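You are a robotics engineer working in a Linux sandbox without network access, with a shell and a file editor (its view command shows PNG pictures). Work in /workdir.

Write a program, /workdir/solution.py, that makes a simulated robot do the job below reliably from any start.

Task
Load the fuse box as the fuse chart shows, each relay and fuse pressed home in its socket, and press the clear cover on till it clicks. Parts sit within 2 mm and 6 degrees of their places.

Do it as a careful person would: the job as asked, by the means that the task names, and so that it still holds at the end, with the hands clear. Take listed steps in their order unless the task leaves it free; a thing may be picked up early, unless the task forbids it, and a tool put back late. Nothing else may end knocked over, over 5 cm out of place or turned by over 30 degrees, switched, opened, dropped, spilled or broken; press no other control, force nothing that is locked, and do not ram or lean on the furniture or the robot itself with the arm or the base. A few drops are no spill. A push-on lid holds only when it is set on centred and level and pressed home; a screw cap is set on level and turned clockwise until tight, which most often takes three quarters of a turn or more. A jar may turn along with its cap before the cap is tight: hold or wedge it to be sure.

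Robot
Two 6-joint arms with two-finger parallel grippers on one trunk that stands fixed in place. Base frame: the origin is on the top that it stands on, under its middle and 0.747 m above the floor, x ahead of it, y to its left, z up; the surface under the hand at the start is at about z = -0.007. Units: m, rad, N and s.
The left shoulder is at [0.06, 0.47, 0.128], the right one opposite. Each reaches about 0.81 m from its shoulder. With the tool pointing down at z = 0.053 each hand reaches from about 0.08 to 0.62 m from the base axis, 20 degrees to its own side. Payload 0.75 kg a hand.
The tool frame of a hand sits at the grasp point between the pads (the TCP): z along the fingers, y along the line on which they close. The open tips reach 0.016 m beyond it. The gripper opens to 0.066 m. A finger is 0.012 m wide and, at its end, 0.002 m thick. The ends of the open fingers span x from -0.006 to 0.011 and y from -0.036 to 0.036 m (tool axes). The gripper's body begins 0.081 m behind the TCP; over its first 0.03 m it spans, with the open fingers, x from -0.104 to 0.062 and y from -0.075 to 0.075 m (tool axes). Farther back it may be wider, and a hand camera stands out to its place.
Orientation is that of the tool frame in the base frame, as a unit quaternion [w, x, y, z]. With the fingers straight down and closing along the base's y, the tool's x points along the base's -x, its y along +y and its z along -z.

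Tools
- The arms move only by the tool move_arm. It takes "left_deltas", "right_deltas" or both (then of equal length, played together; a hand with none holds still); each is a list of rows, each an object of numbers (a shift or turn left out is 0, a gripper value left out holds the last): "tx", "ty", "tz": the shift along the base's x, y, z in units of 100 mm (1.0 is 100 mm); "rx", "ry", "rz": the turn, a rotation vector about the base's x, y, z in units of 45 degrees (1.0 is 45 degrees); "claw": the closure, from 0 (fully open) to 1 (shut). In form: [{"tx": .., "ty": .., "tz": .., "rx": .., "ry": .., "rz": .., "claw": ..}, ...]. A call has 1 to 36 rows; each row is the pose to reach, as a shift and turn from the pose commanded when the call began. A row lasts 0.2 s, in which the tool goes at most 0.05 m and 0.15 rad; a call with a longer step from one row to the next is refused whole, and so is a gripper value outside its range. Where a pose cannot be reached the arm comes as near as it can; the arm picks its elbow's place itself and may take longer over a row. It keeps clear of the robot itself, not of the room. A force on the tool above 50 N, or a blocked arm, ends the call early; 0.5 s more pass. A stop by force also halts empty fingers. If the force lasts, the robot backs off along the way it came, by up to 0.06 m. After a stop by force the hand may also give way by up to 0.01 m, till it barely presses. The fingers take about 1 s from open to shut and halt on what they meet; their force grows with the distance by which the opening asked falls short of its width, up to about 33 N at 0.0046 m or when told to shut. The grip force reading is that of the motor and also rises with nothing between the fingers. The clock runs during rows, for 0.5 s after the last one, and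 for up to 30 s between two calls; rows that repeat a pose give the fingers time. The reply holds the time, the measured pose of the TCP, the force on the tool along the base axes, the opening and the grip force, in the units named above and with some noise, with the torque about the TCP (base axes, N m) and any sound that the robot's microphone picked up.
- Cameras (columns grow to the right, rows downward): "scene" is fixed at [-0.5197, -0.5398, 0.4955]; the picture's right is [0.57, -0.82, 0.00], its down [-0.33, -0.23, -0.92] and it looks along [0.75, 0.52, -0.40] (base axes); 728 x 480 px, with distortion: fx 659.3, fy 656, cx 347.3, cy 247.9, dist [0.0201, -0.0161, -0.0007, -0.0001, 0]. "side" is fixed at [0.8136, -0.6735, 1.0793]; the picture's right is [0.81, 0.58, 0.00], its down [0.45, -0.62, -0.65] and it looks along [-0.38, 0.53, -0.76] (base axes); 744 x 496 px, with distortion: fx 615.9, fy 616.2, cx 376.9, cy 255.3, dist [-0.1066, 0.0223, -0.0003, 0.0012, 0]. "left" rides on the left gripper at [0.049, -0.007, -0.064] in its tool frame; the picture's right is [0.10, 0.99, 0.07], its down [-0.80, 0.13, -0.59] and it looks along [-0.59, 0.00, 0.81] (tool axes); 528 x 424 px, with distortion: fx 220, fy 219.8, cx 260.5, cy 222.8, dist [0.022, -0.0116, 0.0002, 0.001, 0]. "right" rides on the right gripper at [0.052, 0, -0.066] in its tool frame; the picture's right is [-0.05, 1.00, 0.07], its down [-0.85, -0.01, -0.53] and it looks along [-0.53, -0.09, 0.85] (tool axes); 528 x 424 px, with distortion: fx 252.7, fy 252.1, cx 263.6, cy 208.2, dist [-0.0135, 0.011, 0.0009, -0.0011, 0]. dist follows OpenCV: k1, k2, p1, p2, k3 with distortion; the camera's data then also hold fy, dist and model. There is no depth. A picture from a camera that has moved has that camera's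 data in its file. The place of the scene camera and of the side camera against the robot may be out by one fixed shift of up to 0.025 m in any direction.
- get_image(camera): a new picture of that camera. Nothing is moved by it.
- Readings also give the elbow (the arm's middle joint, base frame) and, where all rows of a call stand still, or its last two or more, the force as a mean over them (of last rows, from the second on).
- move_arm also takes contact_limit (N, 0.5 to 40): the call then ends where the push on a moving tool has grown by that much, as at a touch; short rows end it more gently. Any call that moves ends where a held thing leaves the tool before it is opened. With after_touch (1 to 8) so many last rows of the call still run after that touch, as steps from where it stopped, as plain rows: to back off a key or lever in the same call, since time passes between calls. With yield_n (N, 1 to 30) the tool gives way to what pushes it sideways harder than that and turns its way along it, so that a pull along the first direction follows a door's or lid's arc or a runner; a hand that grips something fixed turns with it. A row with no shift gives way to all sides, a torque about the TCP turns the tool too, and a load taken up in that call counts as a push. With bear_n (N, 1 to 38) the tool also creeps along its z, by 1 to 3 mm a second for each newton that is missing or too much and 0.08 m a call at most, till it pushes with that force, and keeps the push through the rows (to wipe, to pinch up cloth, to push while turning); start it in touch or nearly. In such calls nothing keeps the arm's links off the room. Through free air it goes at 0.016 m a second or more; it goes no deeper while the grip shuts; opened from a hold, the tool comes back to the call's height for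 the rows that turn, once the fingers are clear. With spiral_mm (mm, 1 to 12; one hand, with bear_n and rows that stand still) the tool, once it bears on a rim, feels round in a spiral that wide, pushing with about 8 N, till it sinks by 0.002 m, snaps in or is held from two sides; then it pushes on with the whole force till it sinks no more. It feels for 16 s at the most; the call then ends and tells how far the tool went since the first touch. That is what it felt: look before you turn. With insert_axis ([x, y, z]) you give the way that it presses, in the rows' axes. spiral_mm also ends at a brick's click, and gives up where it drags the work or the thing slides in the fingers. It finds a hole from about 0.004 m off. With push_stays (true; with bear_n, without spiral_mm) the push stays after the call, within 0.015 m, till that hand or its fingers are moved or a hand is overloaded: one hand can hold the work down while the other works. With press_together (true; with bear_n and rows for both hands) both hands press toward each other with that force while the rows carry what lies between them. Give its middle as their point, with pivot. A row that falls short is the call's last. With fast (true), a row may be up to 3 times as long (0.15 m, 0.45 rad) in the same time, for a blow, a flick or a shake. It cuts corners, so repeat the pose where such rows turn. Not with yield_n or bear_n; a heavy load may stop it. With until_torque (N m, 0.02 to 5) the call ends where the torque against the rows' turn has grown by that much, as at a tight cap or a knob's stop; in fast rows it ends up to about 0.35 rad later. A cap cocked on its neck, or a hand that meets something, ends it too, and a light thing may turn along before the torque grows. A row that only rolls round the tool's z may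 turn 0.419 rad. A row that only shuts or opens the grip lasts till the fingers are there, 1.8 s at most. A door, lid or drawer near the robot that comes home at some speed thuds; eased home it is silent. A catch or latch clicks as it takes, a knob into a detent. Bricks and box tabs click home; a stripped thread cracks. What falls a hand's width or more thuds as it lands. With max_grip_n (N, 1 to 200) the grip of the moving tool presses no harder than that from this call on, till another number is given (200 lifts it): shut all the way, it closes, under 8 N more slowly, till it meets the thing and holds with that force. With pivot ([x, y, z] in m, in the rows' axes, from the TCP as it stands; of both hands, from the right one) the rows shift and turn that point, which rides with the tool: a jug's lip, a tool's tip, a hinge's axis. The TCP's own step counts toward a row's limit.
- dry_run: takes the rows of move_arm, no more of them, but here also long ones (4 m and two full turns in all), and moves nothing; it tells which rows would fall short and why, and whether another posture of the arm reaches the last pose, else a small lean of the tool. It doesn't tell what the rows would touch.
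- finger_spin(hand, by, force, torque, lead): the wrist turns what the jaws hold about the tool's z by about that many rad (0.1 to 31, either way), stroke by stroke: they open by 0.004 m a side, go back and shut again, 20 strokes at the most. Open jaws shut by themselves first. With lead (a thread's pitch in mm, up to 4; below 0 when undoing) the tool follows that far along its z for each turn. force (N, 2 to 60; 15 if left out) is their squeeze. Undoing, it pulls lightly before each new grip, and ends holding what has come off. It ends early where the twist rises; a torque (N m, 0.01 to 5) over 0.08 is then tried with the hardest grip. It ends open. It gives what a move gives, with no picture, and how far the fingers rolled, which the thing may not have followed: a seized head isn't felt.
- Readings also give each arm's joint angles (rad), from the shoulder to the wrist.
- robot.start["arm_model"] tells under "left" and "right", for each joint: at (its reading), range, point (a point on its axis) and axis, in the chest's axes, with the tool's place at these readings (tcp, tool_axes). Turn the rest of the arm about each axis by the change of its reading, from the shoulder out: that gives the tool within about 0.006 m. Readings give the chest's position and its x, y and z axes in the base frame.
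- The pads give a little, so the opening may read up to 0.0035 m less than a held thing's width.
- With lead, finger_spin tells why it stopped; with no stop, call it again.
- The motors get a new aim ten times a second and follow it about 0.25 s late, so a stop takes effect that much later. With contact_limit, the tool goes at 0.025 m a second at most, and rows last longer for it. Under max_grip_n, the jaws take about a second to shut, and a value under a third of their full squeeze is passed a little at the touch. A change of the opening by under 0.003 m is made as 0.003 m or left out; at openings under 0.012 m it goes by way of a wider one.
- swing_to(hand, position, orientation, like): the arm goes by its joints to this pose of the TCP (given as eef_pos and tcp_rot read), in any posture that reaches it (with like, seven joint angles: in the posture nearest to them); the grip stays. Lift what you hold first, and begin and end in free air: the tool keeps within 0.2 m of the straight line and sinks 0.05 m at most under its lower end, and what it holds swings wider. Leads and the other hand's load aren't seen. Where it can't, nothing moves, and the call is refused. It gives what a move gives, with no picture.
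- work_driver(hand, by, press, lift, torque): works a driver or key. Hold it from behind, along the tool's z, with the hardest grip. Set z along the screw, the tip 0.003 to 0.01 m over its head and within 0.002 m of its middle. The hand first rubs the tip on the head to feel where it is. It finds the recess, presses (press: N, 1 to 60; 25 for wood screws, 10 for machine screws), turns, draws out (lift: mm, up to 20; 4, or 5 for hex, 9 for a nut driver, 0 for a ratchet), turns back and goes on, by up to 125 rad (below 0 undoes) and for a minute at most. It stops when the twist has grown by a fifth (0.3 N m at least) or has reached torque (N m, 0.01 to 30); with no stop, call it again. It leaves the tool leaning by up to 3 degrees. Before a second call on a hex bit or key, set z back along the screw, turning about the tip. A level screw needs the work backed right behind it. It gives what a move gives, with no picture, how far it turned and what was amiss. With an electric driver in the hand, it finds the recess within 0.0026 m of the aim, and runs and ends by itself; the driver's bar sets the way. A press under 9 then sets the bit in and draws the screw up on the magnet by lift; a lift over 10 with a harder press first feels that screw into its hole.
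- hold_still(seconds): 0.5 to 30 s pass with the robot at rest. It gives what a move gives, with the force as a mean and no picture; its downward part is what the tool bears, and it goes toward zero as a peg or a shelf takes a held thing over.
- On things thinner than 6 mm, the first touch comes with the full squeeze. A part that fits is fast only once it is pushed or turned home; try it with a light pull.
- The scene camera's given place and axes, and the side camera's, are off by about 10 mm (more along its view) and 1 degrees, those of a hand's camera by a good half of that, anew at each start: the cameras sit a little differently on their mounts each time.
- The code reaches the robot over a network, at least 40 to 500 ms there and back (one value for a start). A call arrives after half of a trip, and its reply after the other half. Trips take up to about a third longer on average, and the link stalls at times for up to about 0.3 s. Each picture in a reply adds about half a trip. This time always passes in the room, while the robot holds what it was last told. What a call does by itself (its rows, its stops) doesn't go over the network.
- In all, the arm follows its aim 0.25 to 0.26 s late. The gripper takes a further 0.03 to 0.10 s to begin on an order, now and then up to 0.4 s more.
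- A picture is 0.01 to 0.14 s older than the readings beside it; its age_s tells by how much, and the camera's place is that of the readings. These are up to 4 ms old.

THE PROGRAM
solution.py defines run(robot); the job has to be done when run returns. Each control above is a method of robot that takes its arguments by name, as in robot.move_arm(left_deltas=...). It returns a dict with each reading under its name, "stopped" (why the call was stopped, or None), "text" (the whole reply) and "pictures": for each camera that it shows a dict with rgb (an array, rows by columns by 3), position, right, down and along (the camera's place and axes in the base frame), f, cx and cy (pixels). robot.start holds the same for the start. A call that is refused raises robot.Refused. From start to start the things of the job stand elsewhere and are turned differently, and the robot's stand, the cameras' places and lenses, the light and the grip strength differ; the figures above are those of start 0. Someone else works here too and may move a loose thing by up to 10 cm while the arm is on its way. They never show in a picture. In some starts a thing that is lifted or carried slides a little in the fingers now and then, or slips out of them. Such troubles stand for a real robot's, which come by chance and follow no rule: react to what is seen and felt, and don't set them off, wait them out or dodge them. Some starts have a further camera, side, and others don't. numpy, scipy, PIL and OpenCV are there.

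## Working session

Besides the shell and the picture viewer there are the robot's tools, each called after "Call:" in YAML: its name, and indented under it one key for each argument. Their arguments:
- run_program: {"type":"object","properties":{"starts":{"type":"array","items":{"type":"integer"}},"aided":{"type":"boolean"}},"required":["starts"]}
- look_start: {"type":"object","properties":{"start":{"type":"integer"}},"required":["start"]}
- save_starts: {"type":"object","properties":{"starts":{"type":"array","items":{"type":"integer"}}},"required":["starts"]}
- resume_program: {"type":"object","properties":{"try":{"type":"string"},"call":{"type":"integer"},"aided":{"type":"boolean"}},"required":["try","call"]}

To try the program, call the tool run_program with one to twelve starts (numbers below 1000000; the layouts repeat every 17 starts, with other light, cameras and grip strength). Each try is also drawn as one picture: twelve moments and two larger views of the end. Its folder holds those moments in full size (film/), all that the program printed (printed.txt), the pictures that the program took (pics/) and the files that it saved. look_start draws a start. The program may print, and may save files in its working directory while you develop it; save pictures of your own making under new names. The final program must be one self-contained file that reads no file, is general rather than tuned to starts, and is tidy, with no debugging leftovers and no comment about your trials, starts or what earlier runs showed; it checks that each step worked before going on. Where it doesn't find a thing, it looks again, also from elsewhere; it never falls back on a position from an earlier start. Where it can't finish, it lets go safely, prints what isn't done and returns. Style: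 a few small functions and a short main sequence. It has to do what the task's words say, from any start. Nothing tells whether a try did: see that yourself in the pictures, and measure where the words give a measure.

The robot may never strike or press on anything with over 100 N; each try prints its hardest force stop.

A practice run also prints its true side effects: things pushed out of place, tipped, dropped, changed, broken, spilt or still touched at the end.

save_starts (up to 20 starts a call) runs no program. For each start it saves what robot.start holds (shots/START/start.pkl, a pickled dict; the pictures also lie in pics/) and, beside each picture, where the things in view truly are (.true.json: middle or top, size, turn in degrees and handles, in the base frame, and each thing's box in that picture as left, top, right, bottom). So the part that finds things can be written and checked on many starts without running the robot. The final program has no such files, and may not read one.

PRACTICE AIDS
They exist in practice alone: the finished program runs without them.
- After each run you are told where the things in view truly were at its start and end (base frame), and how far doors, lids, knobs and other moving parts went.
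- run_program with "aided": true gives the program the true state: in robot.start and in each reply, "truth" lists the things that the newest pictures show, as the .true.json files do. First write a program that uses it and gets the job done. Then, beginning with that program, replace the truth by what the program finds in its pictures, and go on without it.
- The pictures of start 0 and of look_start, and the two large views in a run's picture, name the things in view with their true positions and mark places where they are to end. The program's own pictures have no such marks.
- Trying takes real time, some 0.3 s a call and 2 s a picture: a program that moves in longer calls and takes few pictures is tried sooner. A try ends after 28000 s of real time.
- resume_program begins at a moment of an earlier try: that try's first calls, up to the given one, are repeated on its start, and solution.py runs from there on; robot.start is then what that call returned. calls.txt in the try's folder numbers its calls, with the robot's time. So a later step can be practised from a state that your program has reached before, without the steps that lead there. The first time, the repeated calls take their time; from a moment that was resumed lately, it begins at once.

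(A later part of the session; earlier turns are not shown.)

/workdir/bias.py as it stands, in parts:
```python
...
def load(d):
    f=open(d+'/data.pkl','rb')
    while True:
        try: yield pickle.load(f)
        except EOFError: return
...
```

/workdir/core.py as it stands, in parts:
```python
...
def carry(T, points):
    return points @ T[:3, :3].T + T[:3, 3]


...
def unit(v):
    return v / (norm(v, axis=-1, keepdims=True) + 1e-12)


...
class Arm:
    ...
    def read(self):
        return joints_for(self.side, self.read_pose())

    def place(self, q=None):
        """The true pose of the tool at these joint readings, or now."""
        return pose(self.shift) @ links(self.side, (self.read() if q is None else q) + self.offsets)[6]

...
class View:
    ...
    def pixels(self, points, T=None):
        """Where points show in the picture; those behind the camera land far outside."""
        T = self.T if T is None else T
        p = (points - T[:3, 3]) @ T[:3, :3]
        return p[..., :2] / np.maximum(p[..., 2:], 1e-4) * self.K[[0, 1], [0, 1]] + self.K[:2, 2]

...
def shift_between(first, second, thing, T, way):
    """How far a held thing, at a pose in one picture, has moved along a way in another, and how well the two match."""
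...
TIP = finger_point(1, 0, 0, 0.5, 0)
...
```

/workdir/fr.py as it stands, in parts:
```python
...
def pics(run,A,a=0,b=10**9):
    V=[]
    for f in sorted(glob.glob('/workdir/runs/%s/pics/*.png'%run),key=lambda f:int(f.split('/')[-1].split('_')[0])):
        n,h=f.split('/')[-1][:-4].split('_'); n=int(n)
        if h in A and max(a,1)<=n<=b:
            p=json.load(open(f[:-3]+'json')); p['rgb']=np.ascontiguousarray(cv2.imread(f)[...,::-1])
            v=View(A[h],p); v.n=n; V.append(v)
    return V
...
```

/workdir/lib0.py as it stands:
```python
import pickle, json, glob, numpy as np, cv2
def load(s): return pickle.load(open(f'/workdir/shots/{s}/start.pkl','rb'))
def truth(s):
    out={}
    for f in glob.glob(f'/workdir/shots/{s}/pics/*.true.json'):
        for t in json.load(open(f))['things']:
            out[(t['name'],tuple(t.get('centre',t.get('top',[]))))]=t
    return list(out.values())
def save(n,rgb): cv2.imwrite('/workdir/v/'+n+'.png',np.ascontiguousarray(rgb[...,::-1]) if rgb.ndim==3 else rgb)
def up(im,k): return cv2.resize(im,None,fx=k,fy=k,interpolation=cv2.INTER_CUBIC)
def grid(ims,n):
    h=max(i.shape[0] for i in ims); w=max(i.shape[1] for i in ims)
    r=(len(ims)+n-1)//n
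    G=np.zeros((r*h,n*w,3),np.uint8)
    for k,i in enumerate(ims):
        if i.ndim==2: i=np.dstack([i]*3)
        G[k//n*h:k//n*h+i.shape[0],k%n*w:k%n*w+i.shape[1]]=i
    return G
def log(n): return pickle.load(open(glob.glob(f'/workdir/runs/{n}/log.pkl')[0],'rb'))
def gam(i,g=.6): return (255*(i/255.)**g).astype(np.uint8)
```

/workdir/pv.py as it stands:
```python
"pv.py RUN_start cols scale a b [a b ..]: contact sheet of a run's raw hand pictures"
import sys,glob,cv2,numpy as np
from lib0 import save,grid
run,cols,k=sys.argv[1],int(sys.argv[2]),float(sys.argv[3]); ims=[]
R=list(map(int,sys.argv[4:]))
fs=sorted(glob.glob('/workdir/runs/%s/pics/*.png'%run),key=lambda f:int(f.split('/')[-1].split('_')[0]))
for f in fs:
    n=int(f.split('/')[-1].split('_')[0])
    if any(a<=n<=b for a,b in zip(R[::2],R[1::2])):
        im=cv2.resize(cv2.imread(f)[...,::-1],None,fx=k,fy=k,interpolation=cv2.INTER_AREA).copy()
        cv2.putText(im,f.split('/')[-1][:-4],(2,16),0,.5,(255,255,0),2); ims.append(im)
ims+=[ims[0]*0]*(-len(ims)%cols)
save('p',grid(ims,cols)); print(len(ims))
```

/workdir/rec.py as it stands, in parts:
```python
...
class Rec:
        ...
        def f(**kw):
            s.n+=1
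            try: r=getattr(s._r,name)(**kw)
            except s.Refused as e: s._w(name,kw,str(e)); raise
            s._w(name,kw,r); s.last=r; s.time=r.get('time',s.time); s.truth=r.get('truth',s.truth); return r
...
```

View /workdir/v/chk.png

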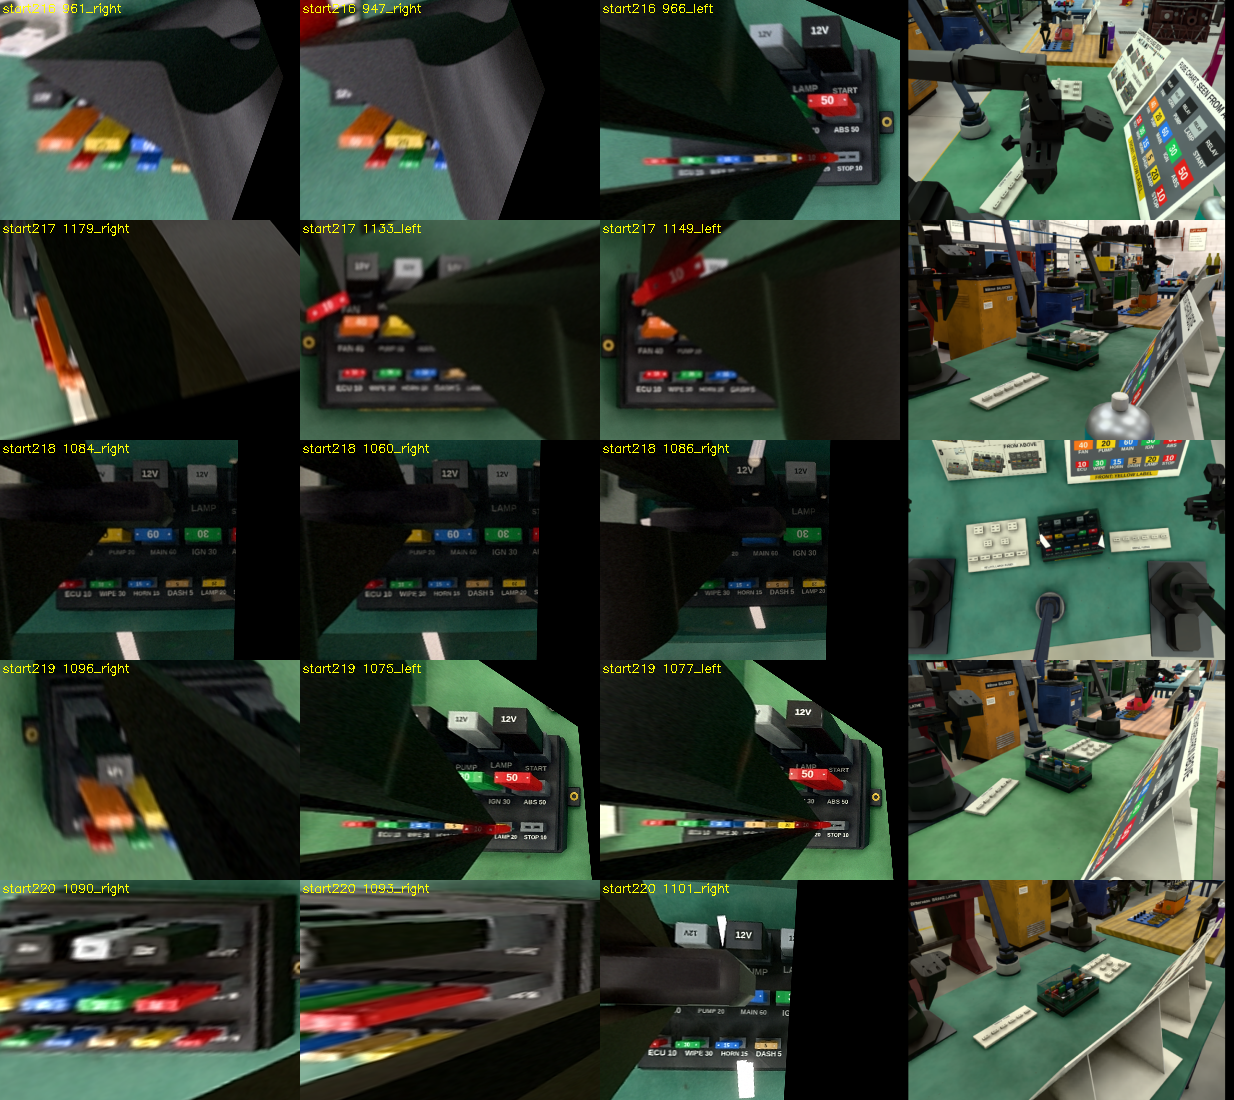

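```bash
cd /workdir && export OMP_NUM_THREADS=1; python pv.py 061_start218 6 0.42 1029 1037 1051 1060 1075 1086 && cp v/p.png v/p1.png && python pv.py 061_start220 6 0.42 1056 1103 && cp v/p.png v/p2.png; ls runs/061_start216/pics/*.png | sed 's/.*\///;s/.png//' | sort -n | tail -9 | tr '\n' ' '
```

```text
18
24
968_left 980_right 982_right 984_right 990_right 1001_right 1003_right 1005_right 1007_right 
```

View /workdir/v/p1.png

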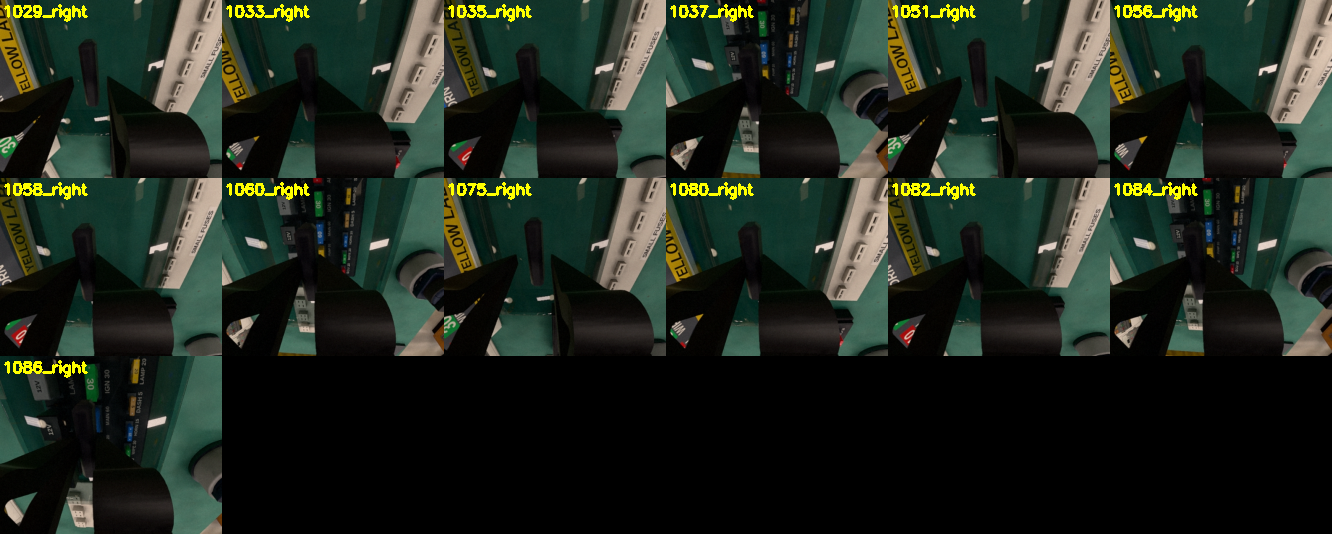

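View /workdir/runs/061_start216/film.png

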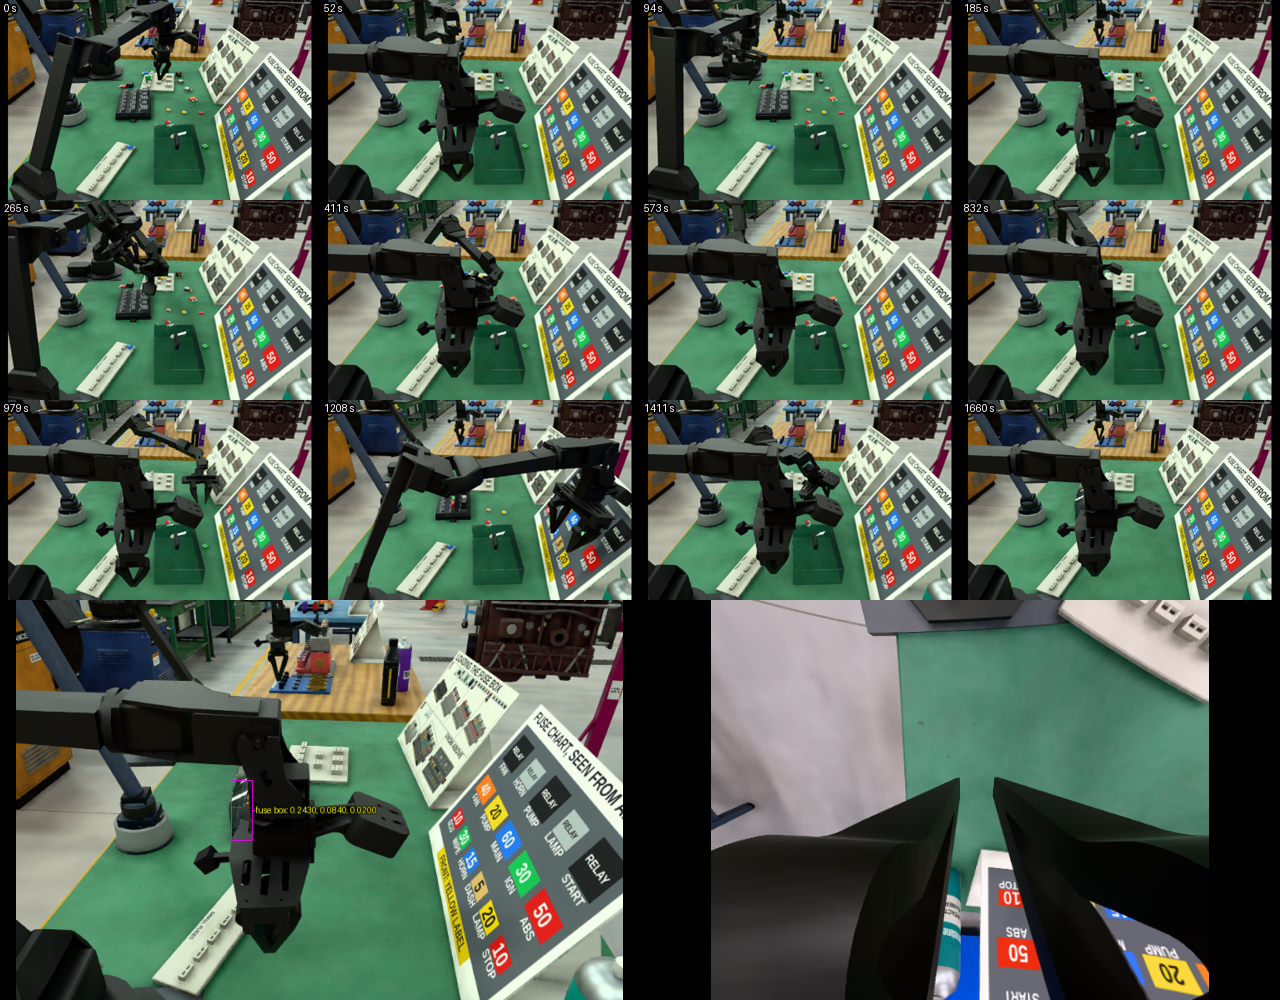

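View /workdir/v/p2.png

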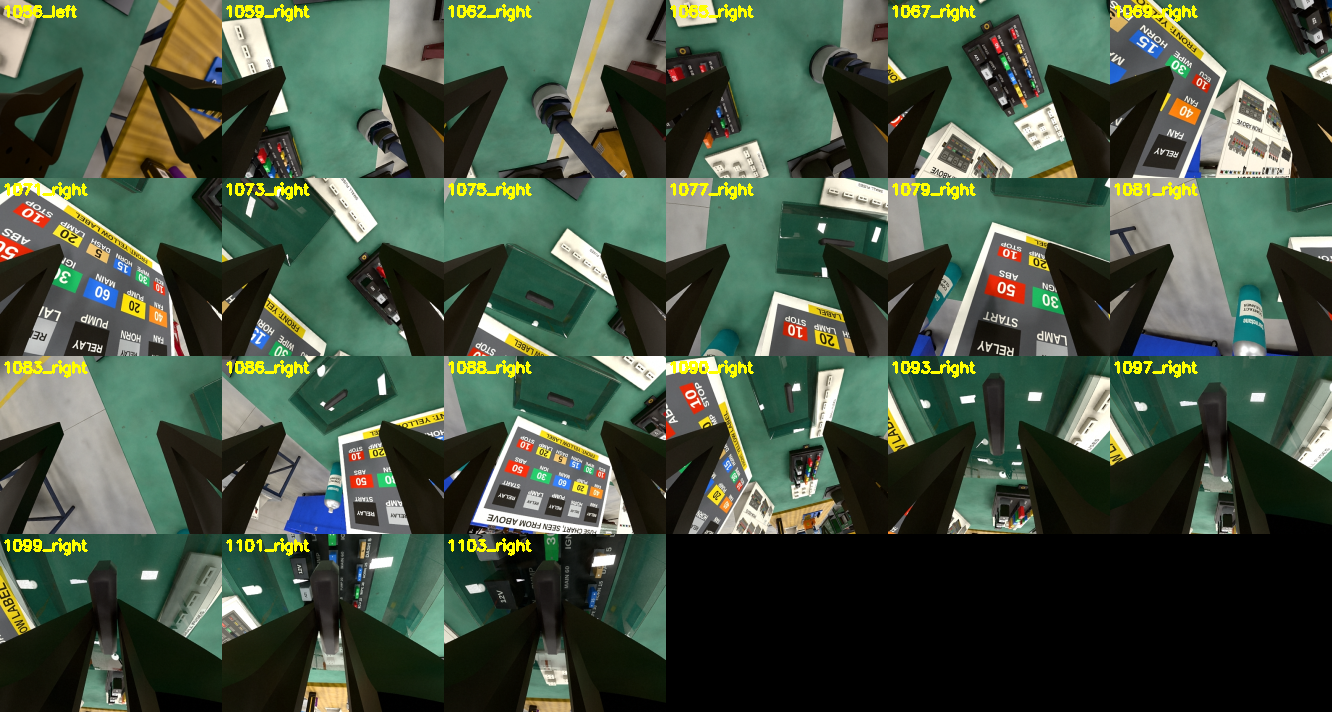

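```bash
cd /workdir && export OMP_NUM_THREADS=1; for r in 060_start215 061_start220; do ls runs/$r/pics/*.png | sed 's/.*\///;s/.png//' | sort -n | tail -40 | head -10| tr '\n' ' '; echo; done; cat ex.py; cat fr.py; cat ed.py; cat build.sh
```

```text
1264_left 1265_left 1267_left 1269_left 1283_right 1285_right 1287_right 1290_right 1299_left 1302_left 
1000_right 1001_left 1005_right 1007_right 1017_right 1020_right 1022_right 1025_right 1032_left 1035_left 
"experiment helpers"
import sys; sys.path.insert(0,'/workdir')
from dev import *
from rec import Rec
import os
BB=[]
def attach(robot,f):
    b=pickle.load(open(f,'rb')); b.floor=b.__dict__.pop('ground') if 'ground' in b.__dict__ else b.floor; r=Rec(robot); r.n=b.calls; r.G=getattr(b,'G',None)
    for a in b.arms:
        a.robot=r
        if 'left_eef_pos' in robot.start: a.reply=robot.start
    return b,r
def keep(b):
    r=b.arms[0].robot; b.calls=r.n
    for a in b.arms: a.robot=None
    b.fixed=np.float32(b.fixed); b.floor=np.float32(b.floor)
    pickle.dump(b,open('s%d.pkl'%r.n,'wb'))
    for a in b.arms: a.robot=r
def snap(tag,views,shape,T):
    os.makedirs('snaps',exist_ok=True); a=views[0].arm; R=a.robot
    pickle.dump(dict(tag=tag,n=R.n,arm=a.name,views=[{k:(cv2.imencode('.png',x)[1] if k=='rgb' else x) for k,x in v.__dict__.items() if k not in('arm','labels')}|{'hand':v.arm.name} for v in views],name=shape.name,socket=shape.socket,T=T,prior=shape.T,held=a.held,truth=R.truth,G=R.G,box=BB[-1].box.T,seated=[p.seated for p in BB[-1].parts]),open('data.pkl','ab'))
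    for k,v in enumerate(views):
        uv=v.pixels(carry(T,shape.corners.reshape(-1,3))); n=int(np.clip(np.ptp(uv,axis=0).max()*1.7,40,420))
        u=(uv.min(0)+uv.max(0))/2
        if n==420: n,u=528,np.array([264,212])
        im=overlay(v,[shape.outline(v,T)[0]],u,(n,n),max(1,320/n))
        n=getattr(v.arm.robot,'n',0); cv2.putText(im,'%d %s'%(n,tag),(2,16),0,.6,(255,255,0),2); cv2.imwrite('snaps/%04d_%s%d.jpg'%(n,tag,k),im[...,::-1])
core.snap=snap

def true_box(r):
    t=[t for t in r.truth or [] if t['name']=='fuse box']
    return pose(t[0]['centre'][:2]+[t[0]['foot_top_z'][0]],Z*np.radians(t[0]['yaw'])) if t else None
def anchor(b):
    r=b.arms[0].robot
    if true_box(r) is not None: b.G=r.G=b.box.T@inv(true_box(r))
def truly(arm,thing,T):
    r=arm.robot
    if getattr(r,'G',None) is None or not r.truth or isinstance(thing,Cover): return ''
    if not isinstance(thing,Part): return '| box %s'%((inv(T)@r.G@true_box(r))[:3,3]*1e3).round().astype(int) if true_box(r) is not None else ''
    c=Z*(thing.size[2]-thing.blade)/2; t=min(r.truth,key=lambda t:norm(carry(inv(T)@r.G,np.array(t['centre']))-c)); d=carry(inv(T)@r.G,np.array(t['centre']))-c
    return '| true %s tilt %d/%d'%((d*1e3).round().astype(int),t['tilt'],np.degrees(np.arccos(T[2,2]))+.5) if norm(d)<.025 else '| none'
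core.truly=truly
def full(robot,resume=None,only=None,tries=6,stop=True):
    core.TRIES=tries
    if resume: b,r=attach(robot,resume)
    else:
        r=Rec(robot); b=set_up([Arm(r,h) for h in ('left','right')]); anchor(b); keep(b)
    things=[*b.parts,b.cover]; BB.append(b); os.system('cp -n /workdir/core.py core_used.py')
    for i in only or range(17):
        p=things[i]
        if not p.home and (i<16 or all(p.home for p in b.parts)):
            bring_home(b,p,load_part if i<16 else load_cover); keep(b)
            if stop and not p.home: break
    finish(b); keep(b); print('time',r.time)

def with_drops(seed,chance=1,most=16,what=''):
    "practice: the fingers let each part go once, somewhere on its way"
    rng=np.random.default_rng(seed); done=set(); play=Arm.play
    def dropping(a,goals,pace=1.0,width=None):
        path=[q for s,t in zip([a.told,*goals],goals) for q in between(a.side,s,t,pace)]
        if a.load is None or what not in a.load.name or id(a.load) in done or len(done)>=most or pace!=1 or len(path)<6 or rng.random()>chance*len(path)/45: return play(a,goals,pace,width)
        done.add(id(a.load)); k=rng.integers(0,min(len(path),34)); now=(path+path[-1:]*2)[:k+2]; rows=a.rows(now); w=a.width()
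        for r in list(rows.values())[0][k:]: r['claw']=float(1-(w+.007)/OPEN)
        a.reply=a.robot.move_arm(**rows); a.told=now[-1]; log('  DROP',a.load.name,a.place()[:3,3]*1e3,k,len(path),a.reply['stopped']); a.reset(); a.grip(0)
        raise Trouble('dropped for practice')
    Arm.play=dropping
"bench and views from the raw pictures of an unaided run"
from dev import *
import glob,json
def pics(run,A,a=0,b=10**9):
    V=[]
    for f in sorted(glob.glob('/workdir/runs/%s/pics/*.png'%run),key=lambda f:int(f.split('/')[-1].split('_')[0])):
        n,h=f.split('/')[-1][:-4].split('_'); n=int(n)
        if h in A and max(a,1)<=n<=b:
            p=json.load(open(f[:-3]+'json')); p['rgb']=np.ascontiguousarray(cv2.imread(f)[...,::-1])
            v=View(A[h],p); v.n=n; V.append(v)
    return V
def first_bench(run):
    st=int(run.split('start')[1]); A=arms_of(lib0.load(st)); arms=list(A.values())
    for a,o in zip(arms,arms[::-1]): a.other=o
    V=pics(run,A,0,130); k=[i for i,v in enumerate(V) if v.arm.name=='right'][0]; V=V[:2*k]
    T,pts=search_box(V[k-10]); box=pose(T[:3,3]*(1,1,0),Z*heading(T[:,0]))
    V=[v for i,v in enumerate(V) if i<k or v.arm.name=='right'][:2*k-1]
    b=Bench(arms,*calibrate(arms,V,box))
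    for a in arms:
        W=[v for v in V if v.arm is a]; calibrate_roll(a,W); balance_colours(a,W,b.box.T,b.scale)
    b.take_stock(V); return b
if __name__=='__main__':
    b=first_bench(sys.argv[1])
    for a in b.arms: a.robot=None
    pickle.dump(b,open('/workdir/runs/%s/first.pkl'%sys.argv[1],'wb')); print(b.box.T[:3,3],b.scale)
def rep(f,*pairs):
    import glob
    f=glob.glob('/workdir/src/%s_*.py'%f)[0]; s=open(f).read()
    for a,b in zip(pairs[::2],pairs[1::2]):
        if isinstance(a,tuple):
            i=s.index(a[0]); j=s.index(a[1],i+1) if a[1] else len(s); s=s[:i]+b+s[j:]
        else:
            assert s.count(a)==1,(s.count(a),a); s=s.replace(a,b)
    open(f,'w').write(s)
#!/bin/bash
cd /workdir; cat src/[a-y]_*.py > core.py
python strip.py
```

```bash
cd /workdir && export OMP_NUM_THREADS=1; python pv.py 061_start220 4 0.55 1017 1025 1086 1093 && cp v/p.png v/p1.png && python pv.py 060_start215 4 0.55 1283 1290 1360 1367 && python -c "
import cv2,numpy as np
cv2.imwrite('v/p2.png',np.vstack([cv2.imread('v/p1.png'),cv2.imread('v/p.png')]))"; grep -n "cover\|Cover" src/h_do.py src/g_plan.py | cut -c1-170; grep -h "pinch" runs/*/printed.txt | grep -i cover | cut -c1-120 | tail -30
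```

```text
8
8
src/h_do.py:98:def examine_cover(bench, arm):
src/h_do.py:99:    cover, space = bench.cover, bench.space()
src/h_do.py:101:    out = heading(cover.T[:3, 3] - shoulder(arm.side))
src/h_do.py:102:    views = [space.look(arm, cover.T[:3, 3], 0.3, slant(out + bearing, 0.3), roll) for bearing, roll in ((1.6, -1), (3.1, 0), (-1.6, 1))]
src/h_do.py:103:    T, share = bench.settle(cover, views, cover.T)
src/h_do.py:104:    snap('examine', views, cover, T)  # DEV
src/h_do.py:107:        raise Trouble("the cover is not where it was seen")
src/h_do.py:108:    cover.T = cover.rest = T
src/h_do.py:224:    if thing is not bench.cover and now[2, 2] > 0.9:
src/h_do.py:282:    T = bench.cover.rest @ inv(arm.held) if arm.load is bench.cover else choose_rest(bench, arm)
src/h_do.py:354:        thing.seated = thing.home or thing is not bench.cover and not slid and seen_in_slots(bench, arm) or sticks(bench, arm)
src/h_do.py:431:def load_cover(bench, cover):
src/h_do.py:432:    if bench.stale or cover.T is None:
src/h_do.py:434:    examine_cover(bench, choose_cover_grip(bench)[0])
src/h_do.py:435:    arm, grip, turn = choose_cover_grip(bench)
src/h_do.py:436:    grasp(bench, cover, arm, grip, 0.03)
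src/h_do.py:458:    undone = [thing.name for thing in (*bench.parts, bench.cover) if not thing.home]
src/h_do.py:459:    print("Not done: " + ", ".join(undone) if undone else "The fuse box is loaded and its cover is on.")
src/h_do.py:472:        bring_home(bench, bench.cover, load_cover)
src/g_plan.py:21:    """The area of a part's side that a pad covers, given the tool's pose in the part's frame."""
src/g_plan.py:157:def choose_cover_grip(bench):
src/g_plan.py:158:    """The arm and grip that carry the cover most upright, and the way round in which it goes on."""
src/g_plan.py:159:    cover, space = bench.cover, bench.space(bench.cover)
src/g_plan.py:164:            grip = pose(cover.centre - Z * (0.007 - 0.005 * abs(lean))) @ flip @ spin(Y, lean) @ DOWN @ pose(-TIP)
src/g_plan.py:165:            ends = [cover.T @ grip, bench.box.T @ cover.socket @ turn @ grip]
src/g_plan.py:169:            if space.allows(arm, raised(cover.T @ grip, 0.05), cover.T @ grip):
src/g_plan.py:170:                log('  cover grip', arm.name, np.degrees(lean))  # DEV
src/g_plan.py:172:    raise Trouble("no arm reaches both the cover and the box")
```

View /workdir/v/p2.png

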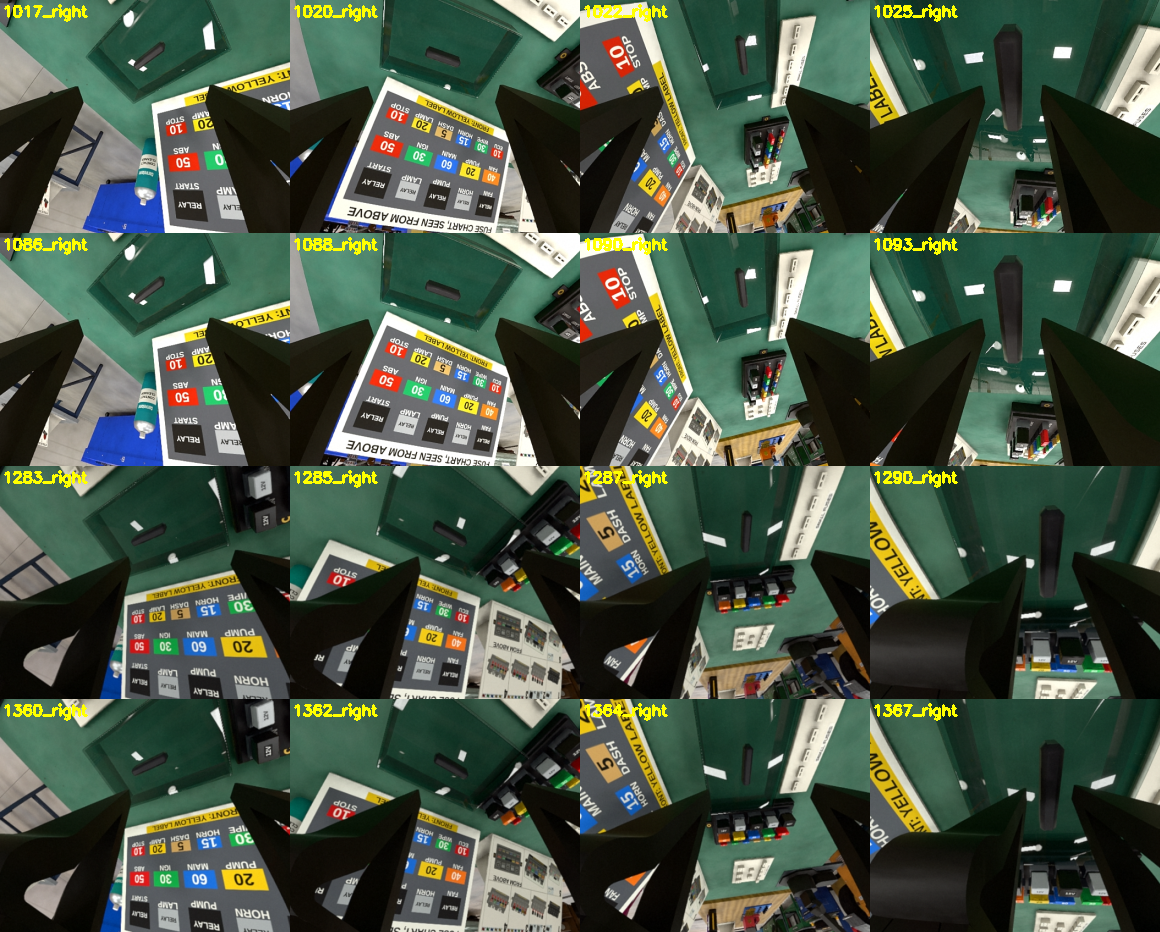

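```bash
cd /workdir && sed -n 128,232p src/h_do.py | grep -n "DEV" ; for f in runs/0[2-5]*/printed.txt; do if grep -q "cover grip" $f; then echo -n "$f: "; grep -A6 "cover grip" $f | grep -i -m1 "pinch\|width\|grip[a-z]* [0-9]" | cut -c1-130; fi; done | tail -32
```

```text
24:    snap('first', [first], thing, tool @ arm.held)  # DEV
30:    log('  hold', float(match), shift * 1e3, 'SLID' * int(abs(shift) > 0.6 * MM), truly(arm, thing, arm.place() @ arm.held)); snap('hold', [view], thing, arm.place() @ arm.held)  # DEV
40:    D = inv(giver.place() @ giver.held) @ T; T2, s2 = refine_pose(giver.load, others, T, (0.0007,) * 3 + (0.005,) * 3); log('  both', sure, D[:3, 3] * 1e3, s2, (inv(T) @ T2)[:3, 3] * 1e3, truly(giver, giver.load, T2)); snap('both', [view, *others], giver.load, T2)  # DEV
50:    log('  down', (arm.place() - T @ grip.T)[:3, 3] * 1e3, arm.reading('contact_force'))  # DEV
54:    log('  width', (arm.width() - grip.width) * 1e3, float(arm.reading('gripper_force')))  # DEV
88:    log('  hover', share, likeness(thing, [view], now), (now - thing.T)[:3, 3] * 1e3, (arm.place() - hover @ T)[:3, 3] * 1e3, 'hidden' * int(hidden)); snap('hover', [view], thing, now)  # DEV
```

```bash
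cd /workdir && python - <<'E'
import glob
for run,pic in (('061_start220',1025),('060_start215',1290)):
    fs=sorted(int(f.split('/')[-1].split('_')[0]) for f in glob.glob(f'runs/{run}/pics/*.png') if '000_s' not in f and '/000_' not in f)
    k=fs.index(pic); L=open(f'runs/{run}/calls.txt').read().split('\n'); g=[i for i,l in enumerate(L) if 'get_image' in l]
    print(run,len(fs),len(g)); print('\n'.join(L[g[k]-1:g[k]+7]))
E
```

```text
061_start220 294 294
964 1477.2 s move_arm
965 1477.3 s get_image
966 1478.9 s move_arm
967 1484.6 s move_arm
968 1485.6 s move_arm
969 1487.7 s move_arm
970 1491.0 s move_arm
971 1494.2 s move_arm
060_start215 363 363
1223 2038.1 s move_arm
1224 2038.3 s get_image
1225 2040.0 s move_arm
1226 2045.8 s move_arm
1227 2047.0 s move_arm
1228 2049.2 s move_arm
1229 2052.5 s move_arm
1230 2054.3 s move_arm
```

```bash
cd /workdir && for f in runs/0[2-5]*/printed.txt; do if grep -q "cover grip" $f; then echo -n "${f:5:12}: "; grep -A25 "cover grip" $f | grep -m1 " width" | tr -s ' ' | cut -c1-60; fi; done | tail -40; cat rec.py | head -40
```

```text
import pickle, time, numpy as np, cv2
class Rec:
    "records every call and reply"
    def __init__(s,robot): s._r=robot; s.start=robot.start; s.Refused=robot.Refused; s.f=open('rec.pkl','wb'); s.n=0; s._w('start',{},robot.start); s.last=robot.start; s.time=robot.start.get('time'); s.truth=robot.start.get('truth'); s.G=None
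    def _w(s,name,kw,r):
        if isinstance(r,dict): r={**r,'pictures':{c:{**p,'rgb':cv2.imencode('.png',p['rgb'])[1]} for c,p in r.get('pictures',{}).items()}}
        pickle.dump((name,kw,r),s.f); s.f.flush()
    def __getattr__(s,name):
        def f(**kw):
            s.n+=1
            try: r=getattr(s._r,name)(**kw)
            except s.Refused as e: s._w(name,kw,str(e)); raise
            s._w(name,kw,r); s.last=r; s.time=r.get('time',s.time); s.truth=r.get('truth',s.truth); return r
        return f
def records(run):
    import glob
    f=open((glob.glob(f'/workdir/runs/{run}/rec.pkl') or sorted(glob.glob(f'/workdir/runs/{run}*/rec.pkl')))[0],'rb')
    while True:
        try: name,kw,r=pickle.load(f)
        except Exception: return
        if isinstance(r,dict):
            for p in r['pictures'].values(): p['rgb']=cv2.imdecode(p['rgb'],1)
        yield name,kw,r
```

```bash
cd /workdir && cat lg.sh; ls runs/053_start101; for f in runs/0[2-5]*/log.txt; do if grep -q "cover grip" $f; then echo -n "${f:5:12}: "; grep -A25 "cover grip" $f | grep -m1 " width" | tr -s ' ' | cut -c1-60 | tr '\n' ' '; grep -A200 "cover grip" $f | grep " hold" | head -4| awk '{printf "%s/%s ", $(NF>5?4:3),$(NF>5?5:4)}'; echo; fi; done | tail -40
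```

```text
#!/bin/bash
# lg.sh run_start call lines [exclude-regex]
grep -v -E "spare|hone|${4:-xxxx}" /workdir/runs/$1/log.txt | grep -A$3 -m1 "call $2\$" | sed -E 's/ +/ /g; s/\[ /[/g; s/ \]/]/g; s/\. / /g; s/\.\]/]/g' | cut -c1-130
calls.txt
core_used.py
data.pkl
film
film.png
log.txt
pics
printed.txt
rec.pkl
s106.pkl
s1081.pkl
s1130.pkl
s1201.pkl
s1261.pkl
s1343.pkl
s1378.pkl
s1379.pkl
s369.pkl
s413.pkl
s494.pkl
s556.pkl
s607.pkl
s676.pkl
s728.pkl
s777.pkl
s810.pkl
s858.pkl
s926.pkl
snaps
solution.py
021_start0/l:  width -0.7 33.0 [-0.1/-0. [0.3/0. [0.2/0. 
023_start12/:  width -0.21 20.9 0.0/ 0.0/ 0.0/ 
029_start21/:  width -0.58 33.4 0.0/ 0.25/ 0.0/ 0.0/ 
029_start22/:  width -0.63 32.7 0.0/ -0.25/ 0.0/ 
029_start30/:  width -0.39 27.9 0.0/ 0.25/ 0.25/ 
030_start19/:  width -0.31 27.7 0.0/ 0.25/ 0.25/ 
030_start24/:  width -0.44 23.3 0.0/ 0.25/ -0.25/ 
030_start25/:  width -0.42 32.5 0.0/ 0.25/ 0.0/ 
030_start40/:  width -0.39 33.2 0.0/ 0.0/ 0.0/ 
031_start26/:  width -0.55 24.4 0.0/ 0.0/ -0.25/ 0.0/ 
031_start27/:  width -0.29 25.1 0.0/ 0.25/ 0.0/ 
031_start28/:  width -0.54 32.8 0.0/ 0.0/ 0.0/ 
031_start32/:  width -0.54 33.2 0.0/ 0.0/ 0.25/ 0.25/ 
031_start33/:  width -0.49 33.2 0.0/ 0.0/ 0.0/ 
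043_start37/:  width -0.47 33.0 0.0/ 0.25/ -0.25/ 
043_start46/:  width -0.53 27.3 0.25/ 0.0/ 0.0/ 
043_start48/:  width -0.41 26.9 0.0/ 0.0/ 0.0/ 
043_start52/:  width -0.34 22.0 0.0/ 0.25/ 0.25/ 
053_start101:  width -0.57 32.2 0.0/ 0.25/ -0.25/ 
053_start109:  width -0.51 32.9 0.0/ 0.0/ 0.0/ 
053_start111:  width -0.54 25.9 0.0/ 0.0/ 0.0/ 
053_start176:  width -0.52 30.0 0.0/ 0.0/ 0.0/ 
056_start60/:  width -0.65 32.5 0.0/ 3.75/SLID -0.25/ 
057_start55/:  width -0.38 26.1 0.0/ 0.25/ 0.0/ 
057_start58/:  width -0.51 26.0 0.0/ 0.0/ 4.5/SLID 
058_start1/l:  width -0.54 32.0 0.0/ 
058_start10/:  width -0.39 32.3 0.0/ 
058_start13/:  width -0.42 32.9 0.0/ 0.0/ 0.25/ -0.25/ 
058_start3/l:  width -0.57 33.0 0.0/ 
058_start4/l:  width -0.48 29.8 0.0/ 0.0/ 0.25/ 0.0/ 
058_start7/l:  width -0.51 31.3 0.0/ 
```

Call:
save_starts:
  starts: [204,205,206,207,208,209,210,211,212,213,214,215,216,217,218,219,220]

```text
shots/204: start.pkl, pics/000_scene.true.json, pics/000_right.true.json, pics/000_left.true.json, pics/000_side.true.json
shots/205: start.pkl, pics/000_scene.true.json, pics/000_right.true.json, pics/000_left.true.json, pics/000_side.true.json
shots/206: start.pkl, pics/000_scene.true.json, pics/000_right.true.json, pics/000_left.true.json, pics/000_side.true.json
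shots/207: start.pkl, pics/000_scene.true.json, pics/000_right.true.json, pics/000_left.true.json, pics/000_side.true.json
shots/208: start.pkl, pics/000_scene.true.json, pics/000_right.true.json, pics/000_left.true.json, pics/000_side.true.json
shots/209: start.pkl, pics/000_scene.true.json, pics/000_right.true.json, pics/000_left.true.json, pics/000_side.true.json
shots/210: start.pkl, pics/000_scene.true.json, pics/000_right.true.json, pics/000_left.true.json, pics/000_side.true.json
shots/211: start.pkl, pics/000_scene.true.json, pics/000_right.true.json, pics/000_left.true.json, pics/000_side.true.json
shots/212: start.pkl, pics/000_scene.true.json, pics/000_right.true.json, pics/000_left.true.json, pics/000_side.true.json
shots/213: start.pkl, pics/000_scene.true.json, pics/000_right.true.json, pics/000_left.true.json, pics/000_side.true.json
shots/214: start.pkl, pics/000_scene.true.json, pics/000_right.true.json, pics/000_left.true.json, pics/000_side.true.json
shots/215: start.pkl, pics/000_scene.true.json, pics/000_right.true.json, pics/000_left.true.json, pics/000_side.true.json
shots/216: start.pkl, pics/000_scene.true.json, pics/000_right.true.json, pics/000_left.true.json, pics/000_side.true.json
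shots/217: start.pkl, pics/000_scene.true.json, pics/000_right.true.json, pics/000_left.true.json, pics/000_side.true.json
shots/218: start.pkl, pics/000_scene.true.json, pics/000_right.true.json, pics/000_left.true.json, pics/000_side.true.json
shots/219: start.pkl, pics/000_scene.true.json, pics/000_right.true.json, pics/000_left.true.json, pics/000_side.true.json
shots/220: start.pkl, pics/000_scene.true.json, pics/000_right.true.json, pics/000_left.true.json, pics/000_side.true.json
```

```bash
cd /workdir && cat dev.py | head -60; grep -n "def shift_between" -A22 src/e_parts.py | tail -5; python - <<'E'
import glob
# long calls and gaps in the unaided runs
for run in ('060_start213','060_start215','059_start209'):
    fs=sorted((int(f.split('/')[-1].split('_')[0]),f.split('_')[-1][0]) for f in glob.glob(f'runs/{run}/pics/*.png') if '/000_' not in f)
    L=[l.split() for l in open(f'runs/{run}/calls.txt') if l[0].isdigit()]; g=[i for i,l in enumerate(L) if 'get_image' in l]
    pic={i:f for i,f in zip(g,fs)}
    print(run,[(L[i][0],round(float(L[i+1][1])-float(L[i][1])),pic.get(i)) for i in range(len(L)-1) if float(L[i+1][1])-float(L[i][1])>17])
    print([' '.join(l)[:60] for l in L if len(l)>4 or l[3]=='swing_to'][:20])
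E
```

```text
"offline helpers"
import sys; sys.path.insert(0,'/workdir')
from core import *
import core, lib0, pickle, time
from lib0 import save, up, grid, truth
np.set_printoptions(precision=4,suppress=True,linewidth=170)
class Fake:
    def __init__(s,start): s.start=start
def arms_of(start):
    r=Fake(start); return {h:Arm(r,h) for h in ('left','right')}
from rec import records
def replay(run):
    "arms, views, truth of a recorded run"
    V=[]; tr={}
    for name,kw,r in records(run):
        if name=='start': A=arms_of(r); st=r
        if not isinstance(r,dict): continue
        if name=='get_image':
            if kw['camera'] in A: V.append(View(A[kw['camera']],r['pictures'][kw['camera']]))
        elif 'left_eef_pos' in r:
            for a in A.values(): a.reply=r
    return A,V
NAMES=[k+' '+c for k,c,_ in SOCKETS]
def true_parts(st,B):
    tr=truth(st%17); b=[t for t in tr if t['name']=='fuse box'][0]
    G=B@inv(pose(b['centre'][:2]+[b['foot_top_z'][0]],Z*np.radians(b['yaw'])))
    return [(t['name'].split()[0],carry(G,np.array(t['centre'])),t['yaw'],t['tilt']) for t in tr if t is not b]
PAL=np.array([(0,0,0),(255,0,255),(70,120,90),(20,70,50),(40,40,40),(170,180,210),(255,245,220),(255,0,0),(255,130,0),(255,255,0),(0,255,0),(0,80,255)],np.uint8)
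def crop(v,shape,T,n=100,k=3,lab=False):
    u=v.pixels(carry(T,shape.centre*.5)); src=PAL[labels_of(v)] if lab else lib0.gam(v.rgb,.8)
    im=up(cv2.getRectSubPix(src,(n,n),tuple(np.clip(u,0,np.array(v.size)-1))),k)
    for p in v.pixels(shape.outline(v,T)[0]): cv2.circle(im,tuple(np.int32(((p-u+n/2)*k-.5).round())),1 if k>3.5 else 0,(255,0,255),-1)
    return im
def mosaic(V,P,cos=.6):
    I=[]
    for v in V:
        c=sample(v.rgb,v.pixels(P))*v.arm.gain; c[(labels_at(v,P)==0)|(unit(v.T[:3,3]-P)[...,2]<cos)]=np.nan; I.append(c)
    I=np.sort(np.array(I),0); n=np.isfinite(I).sum(0)
    return np.clip(np.nan_to_num(np.take_along_axis(I,(n//2)[None],0)[0]),0,255).astype(np.uint8)
def plane(T,hx,hy,z,res):
    x,y=np.meshgrid(np.arange(-hx,hx,res),np.arange(hy,-hy,-res)); return carry(T,np.dstack([x,y,0*x+z]))
def ticks(im,step):
    im=im.copy(); h,w=im.shape[:2]
    for x in np.arange(w/2%step,w,step):
        for y in np.arange(h/2%step,h,step): im[int(y),int(x)]=(255,0,0)
    cv2.circle(im,(w//2,h//2),3,(255,0,0)); return im
def told_of(run,upto=10**9):
    "commanded joint angles at the end of a recorded run"
    for n,(name,kw,r) in enumerate(records(run)):
        if n>upto: break
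        if name=='start': A=arms_of(r); T={h:links(a.side,a.told)[6] for h,a in A.items()}
        if name=='move_arm':
            for h in A:
                if h+'_deltas' in kw:
                    d=kw[h+'_deltas'][-1]; T[h]=nudged(T[h],np.r_[[d[k]/10 for k in('tx','ty','tz')],[d[k]*np.pi/4 for k in ('rx','ry','rz')]])
    return {h:joints_for(A[h].side,T[h]) for h in A}
def views_of(run,b):
    "views of a recorded run with the calibrated arms of a bench"
    A={a.name:a for a in b.arms}; V=[]
    for n,(name,kw,r) in enumerate(records(run)):
281-    return shifts[best], match[best]
282-
283-
284-def fit_part(part, views, centre, ground, *guesses):
285-    """The pose of a part that rests on a map of heights near a centre, and how sure it is, up to about 1."""
060_start213 [('102', 36, (123, 'r'))]
['1 1.1 s swing_to', '2 2.1 s swing_to', '162 294.1 s swing_to']
060_start215 [('102', 36, (122, 'r')), ('939', 19, (1000, 'r'))]
['1 0.9 s swing_to', '2 1.9 s swing_to', '459 783.9 s swing_to', '636 1075.5 s swing_to', '1037 1743.1 s swing_to', '1057 1767.1 s swing_to']
059_start209 [('129', 36, (151, 'r')), ('928', 23, (988, 'r'))]
['1 0.9 s swing_to', '2 1.9 s swing_to', '677 1057.8 s swing_to', '874 1371.2 s swing_to', '875 1372.2 s swing_to', '1033 1636.7 s swing_to', '1034 1637.7 s swing_to', '1056 1680.2 s swing_to', '1257 2014.8 s swing_to']
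```

```bash
cd /workdir && export OMP_NUM_THREADS=1; ls -d runs/059* runs/060* runs/061* | sed 's/runs\///' | timeout 570 xargs -P2 -I{} sh -c 'python fr.py {} 2>&1 | tail -1 | cut -c1-100'
```

```text
[ 0.268  -0.033  -0.0039] 0.9384932393908485
[ 0.309   0.0482 -0.0059] 0.9248215860542212
[ 0.2981  0.026  -0.0038] 0.9426171604672229
[ 0.2865 -0.0555 -0.0086] 0.9382404763208396
core.Trouble: the box was not seen well enough
[ 0.3753 -0.0413 -0.0105] 1.0319882381744168
[ 0.2989 -0.013   0.0003] 0.9914832303641964
[ 0.3085  0.0217 -0.0002] 0.9759283277134052
[ 0.3099  0.0252 -0.0033] 1.0782367250058154
[ 0.3649  0.019  -0.0084] 0.9618604231505667
[ 0.3799  0.0235 -0.0021] 0.9906524393641967
[ 0.3799 -0.0302 -0.0024] 1.0208929157450854
[ 0.245   0.0903 -0.0028] 1.0017882401032332
core.Trouble: the box was not seen well enough
[ 0.225  -0.092  -0.0021] 0.9710111877896268
```

```bash
cd /workdir && export OMP_NUM_THREADS=1; sed -i 's/V=pics(run,A,0,130)/V=pics(run,A,0,260)/' fr.py; for d in runs/059* runs/060* runs/061*; do [ -f $d/first.pkl ] || echo ${d:5}; done | timeout 570 xargs -P2 -I{} sh -c 'echo {} $(python fr.py {} 2>&1 | tail -1 | cut -c1-100)'
cat > a.py <<'E'
from fr import *
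import os
for d in sorted(glob.glob('runs/059*')+glob.glob('runs/06[01]*')):
    run=d[5:]
    if not os.path.exists(d+'/first.pkl'): continue
    b=pickle.load(open(d+'/first.pkl','rb')); A={a.name:a for a in b.arms}
    ns=sorted(int(f.split('/')[-1].split('_')[0]) for f in glob.glob(d+'/pics/*.png'))
    V=pics(run,A,ns[-26]); out=[]
    for i,v in enumerate(V):
        tool=v.arm.place(v.q); off=carry(inv(b.cover.T)@tool,TIP)-b.cover.centre
        if norm(off[:2])<.02 and abs(off[2]+.006)<.006:
            held=inv(tool)@b.cover.T; held[1,3]=0; s=[]
            for f,g in zip(V[i:i+3],V[i+1:i+4]):
                f.width=g.width=.0115*b.scale; t=f.arm.place(f.q)
                across=unit(np.cross(Y,carry(held,b.cover.centre)-f.arm.mount[:3,3]))
                sh,m=shift_between(f,g,b.cover,t@held,t[:3,:3]@across); s.append('%.2f/%.2f'%(m,sh*1e3))
            out.append(f'{v.n}: '+' '.join(s))
    print(run,*out,sep=' | ')
E
python a.py
```

```text
059_start209 [ 0.2773 -0.0091 -0.001 ] 0.9286503305087982
061_start217 [ 0.2468 -0.0518 -0.0051] 0.991214408512036
061_start218 [ 0.2522 -0.0709 -0.0102] 1.0670157954773811
061_start220 [ 0.3298 0.0059 -0.0049] 0.9641971974781063
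059_start204 | 1028: 0.86/0.00 0.63/0.25 0.69/0.25
059_start205 | 1025: 0.83/0.00 0.59/0.25 0.77/-0.25
059_start206 | 1192: 0.86/0.00 0.60/0.00 0.76/0.00
059_start207 | 1252: 0.88/0.00 0.64/0.25 0.73/0.00
059_start208 | 1214: 0.92/0.00 0.64/0.00 0.84/0.00
059_start209 | 1310: 0.75/0.00 0.49/0.25 0.60/-0.25
060_start210 | 1118: 0.88/0.00 0.68/-0.25 0.80/0.00
060_start211 | 1162: 0.79/0.00 0.46/0.00 0.57/0.00
060_start212 | 1206: 0.82/0.00 0.70/0.00 0.78/0.00
060_start213 | 1387: 0.93/0.00 0.70/0.00 0.88/0.00
060_start214 | 1121: 0.84/0.00 0.72/0.25 0.80/0.25
060_start215 | 1370: 0.78/0.00 0.34/0.50 0.55/0.00
061_start216 | 1001: 0.80/0.00 0.47/-0.25 0.56/-0.25
061_start217 | 1184: 0.86/0.00 0.40/0.25 0.61/-0.25
061_start218 | 1033: 0.57/0.25 0.32/0.25 0.03/-0.50 | 1056: 0.60/0.00 0.24/0.25 0.09/-0.50 | 1080: 0.58/0.00 0.34/0.25 0.40/-0.25
061_start219 | 1104: 0.70/0.00 0.49/-0.25 0.66/0.25
061_start220 | 1097: 0.83/0.00 0.59/0.00 0.62/0.00
```

```bash
cd /workdir && export OMP_NUM_THREADS=1; cat > tipv.py <<'E'
"tipv.py RUN a b [cols] [px]: crops round the fingertips"
from fr import *
run=sys.argv[1]; b=pickle.load(open(f'runs/{run}/first.pkl','rb')); A={a.name:a for a in b.arms}; ims=[]
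cols=int(sys.argv[4]) if len(sys.argv)>4 else 13; px=int(sys.argv[5]) if len(sys.argv)>5 else 100
for v in pics(run,A,int(sys.argv[2]),int(sys.argv[3])):
    u=v.pixels(carry(v.arm.place(v.q),TIP)); im=cv2.resize(cv2.getRectSubPix(lib0.gam(v.rgb,.8),(150,150),tuple(u)),(px,px),interpolation=cv2.INTER_AREA)
    cv2.putText(im,'%d%s'%(v.n,v.arm.name[0]),(1,11),0,.4,(255,255,0),1); ims.append(im)
ims+=[ims[0]*0]*(-len(ims)%cols); save('p',grid(ims,cols))
E
python tipv.py 060_start213 1040 1290; cp v/p.png v/p1.png; python tipv.py 060_start215 880 1130; python -c "
import cv2,numpy as np
cv2.imwrite('v/p2.png',np.vstack([cv2.imread('v/p1.png'),cv2.imread('v/p.png')]))"
```

```text
(no output)
```

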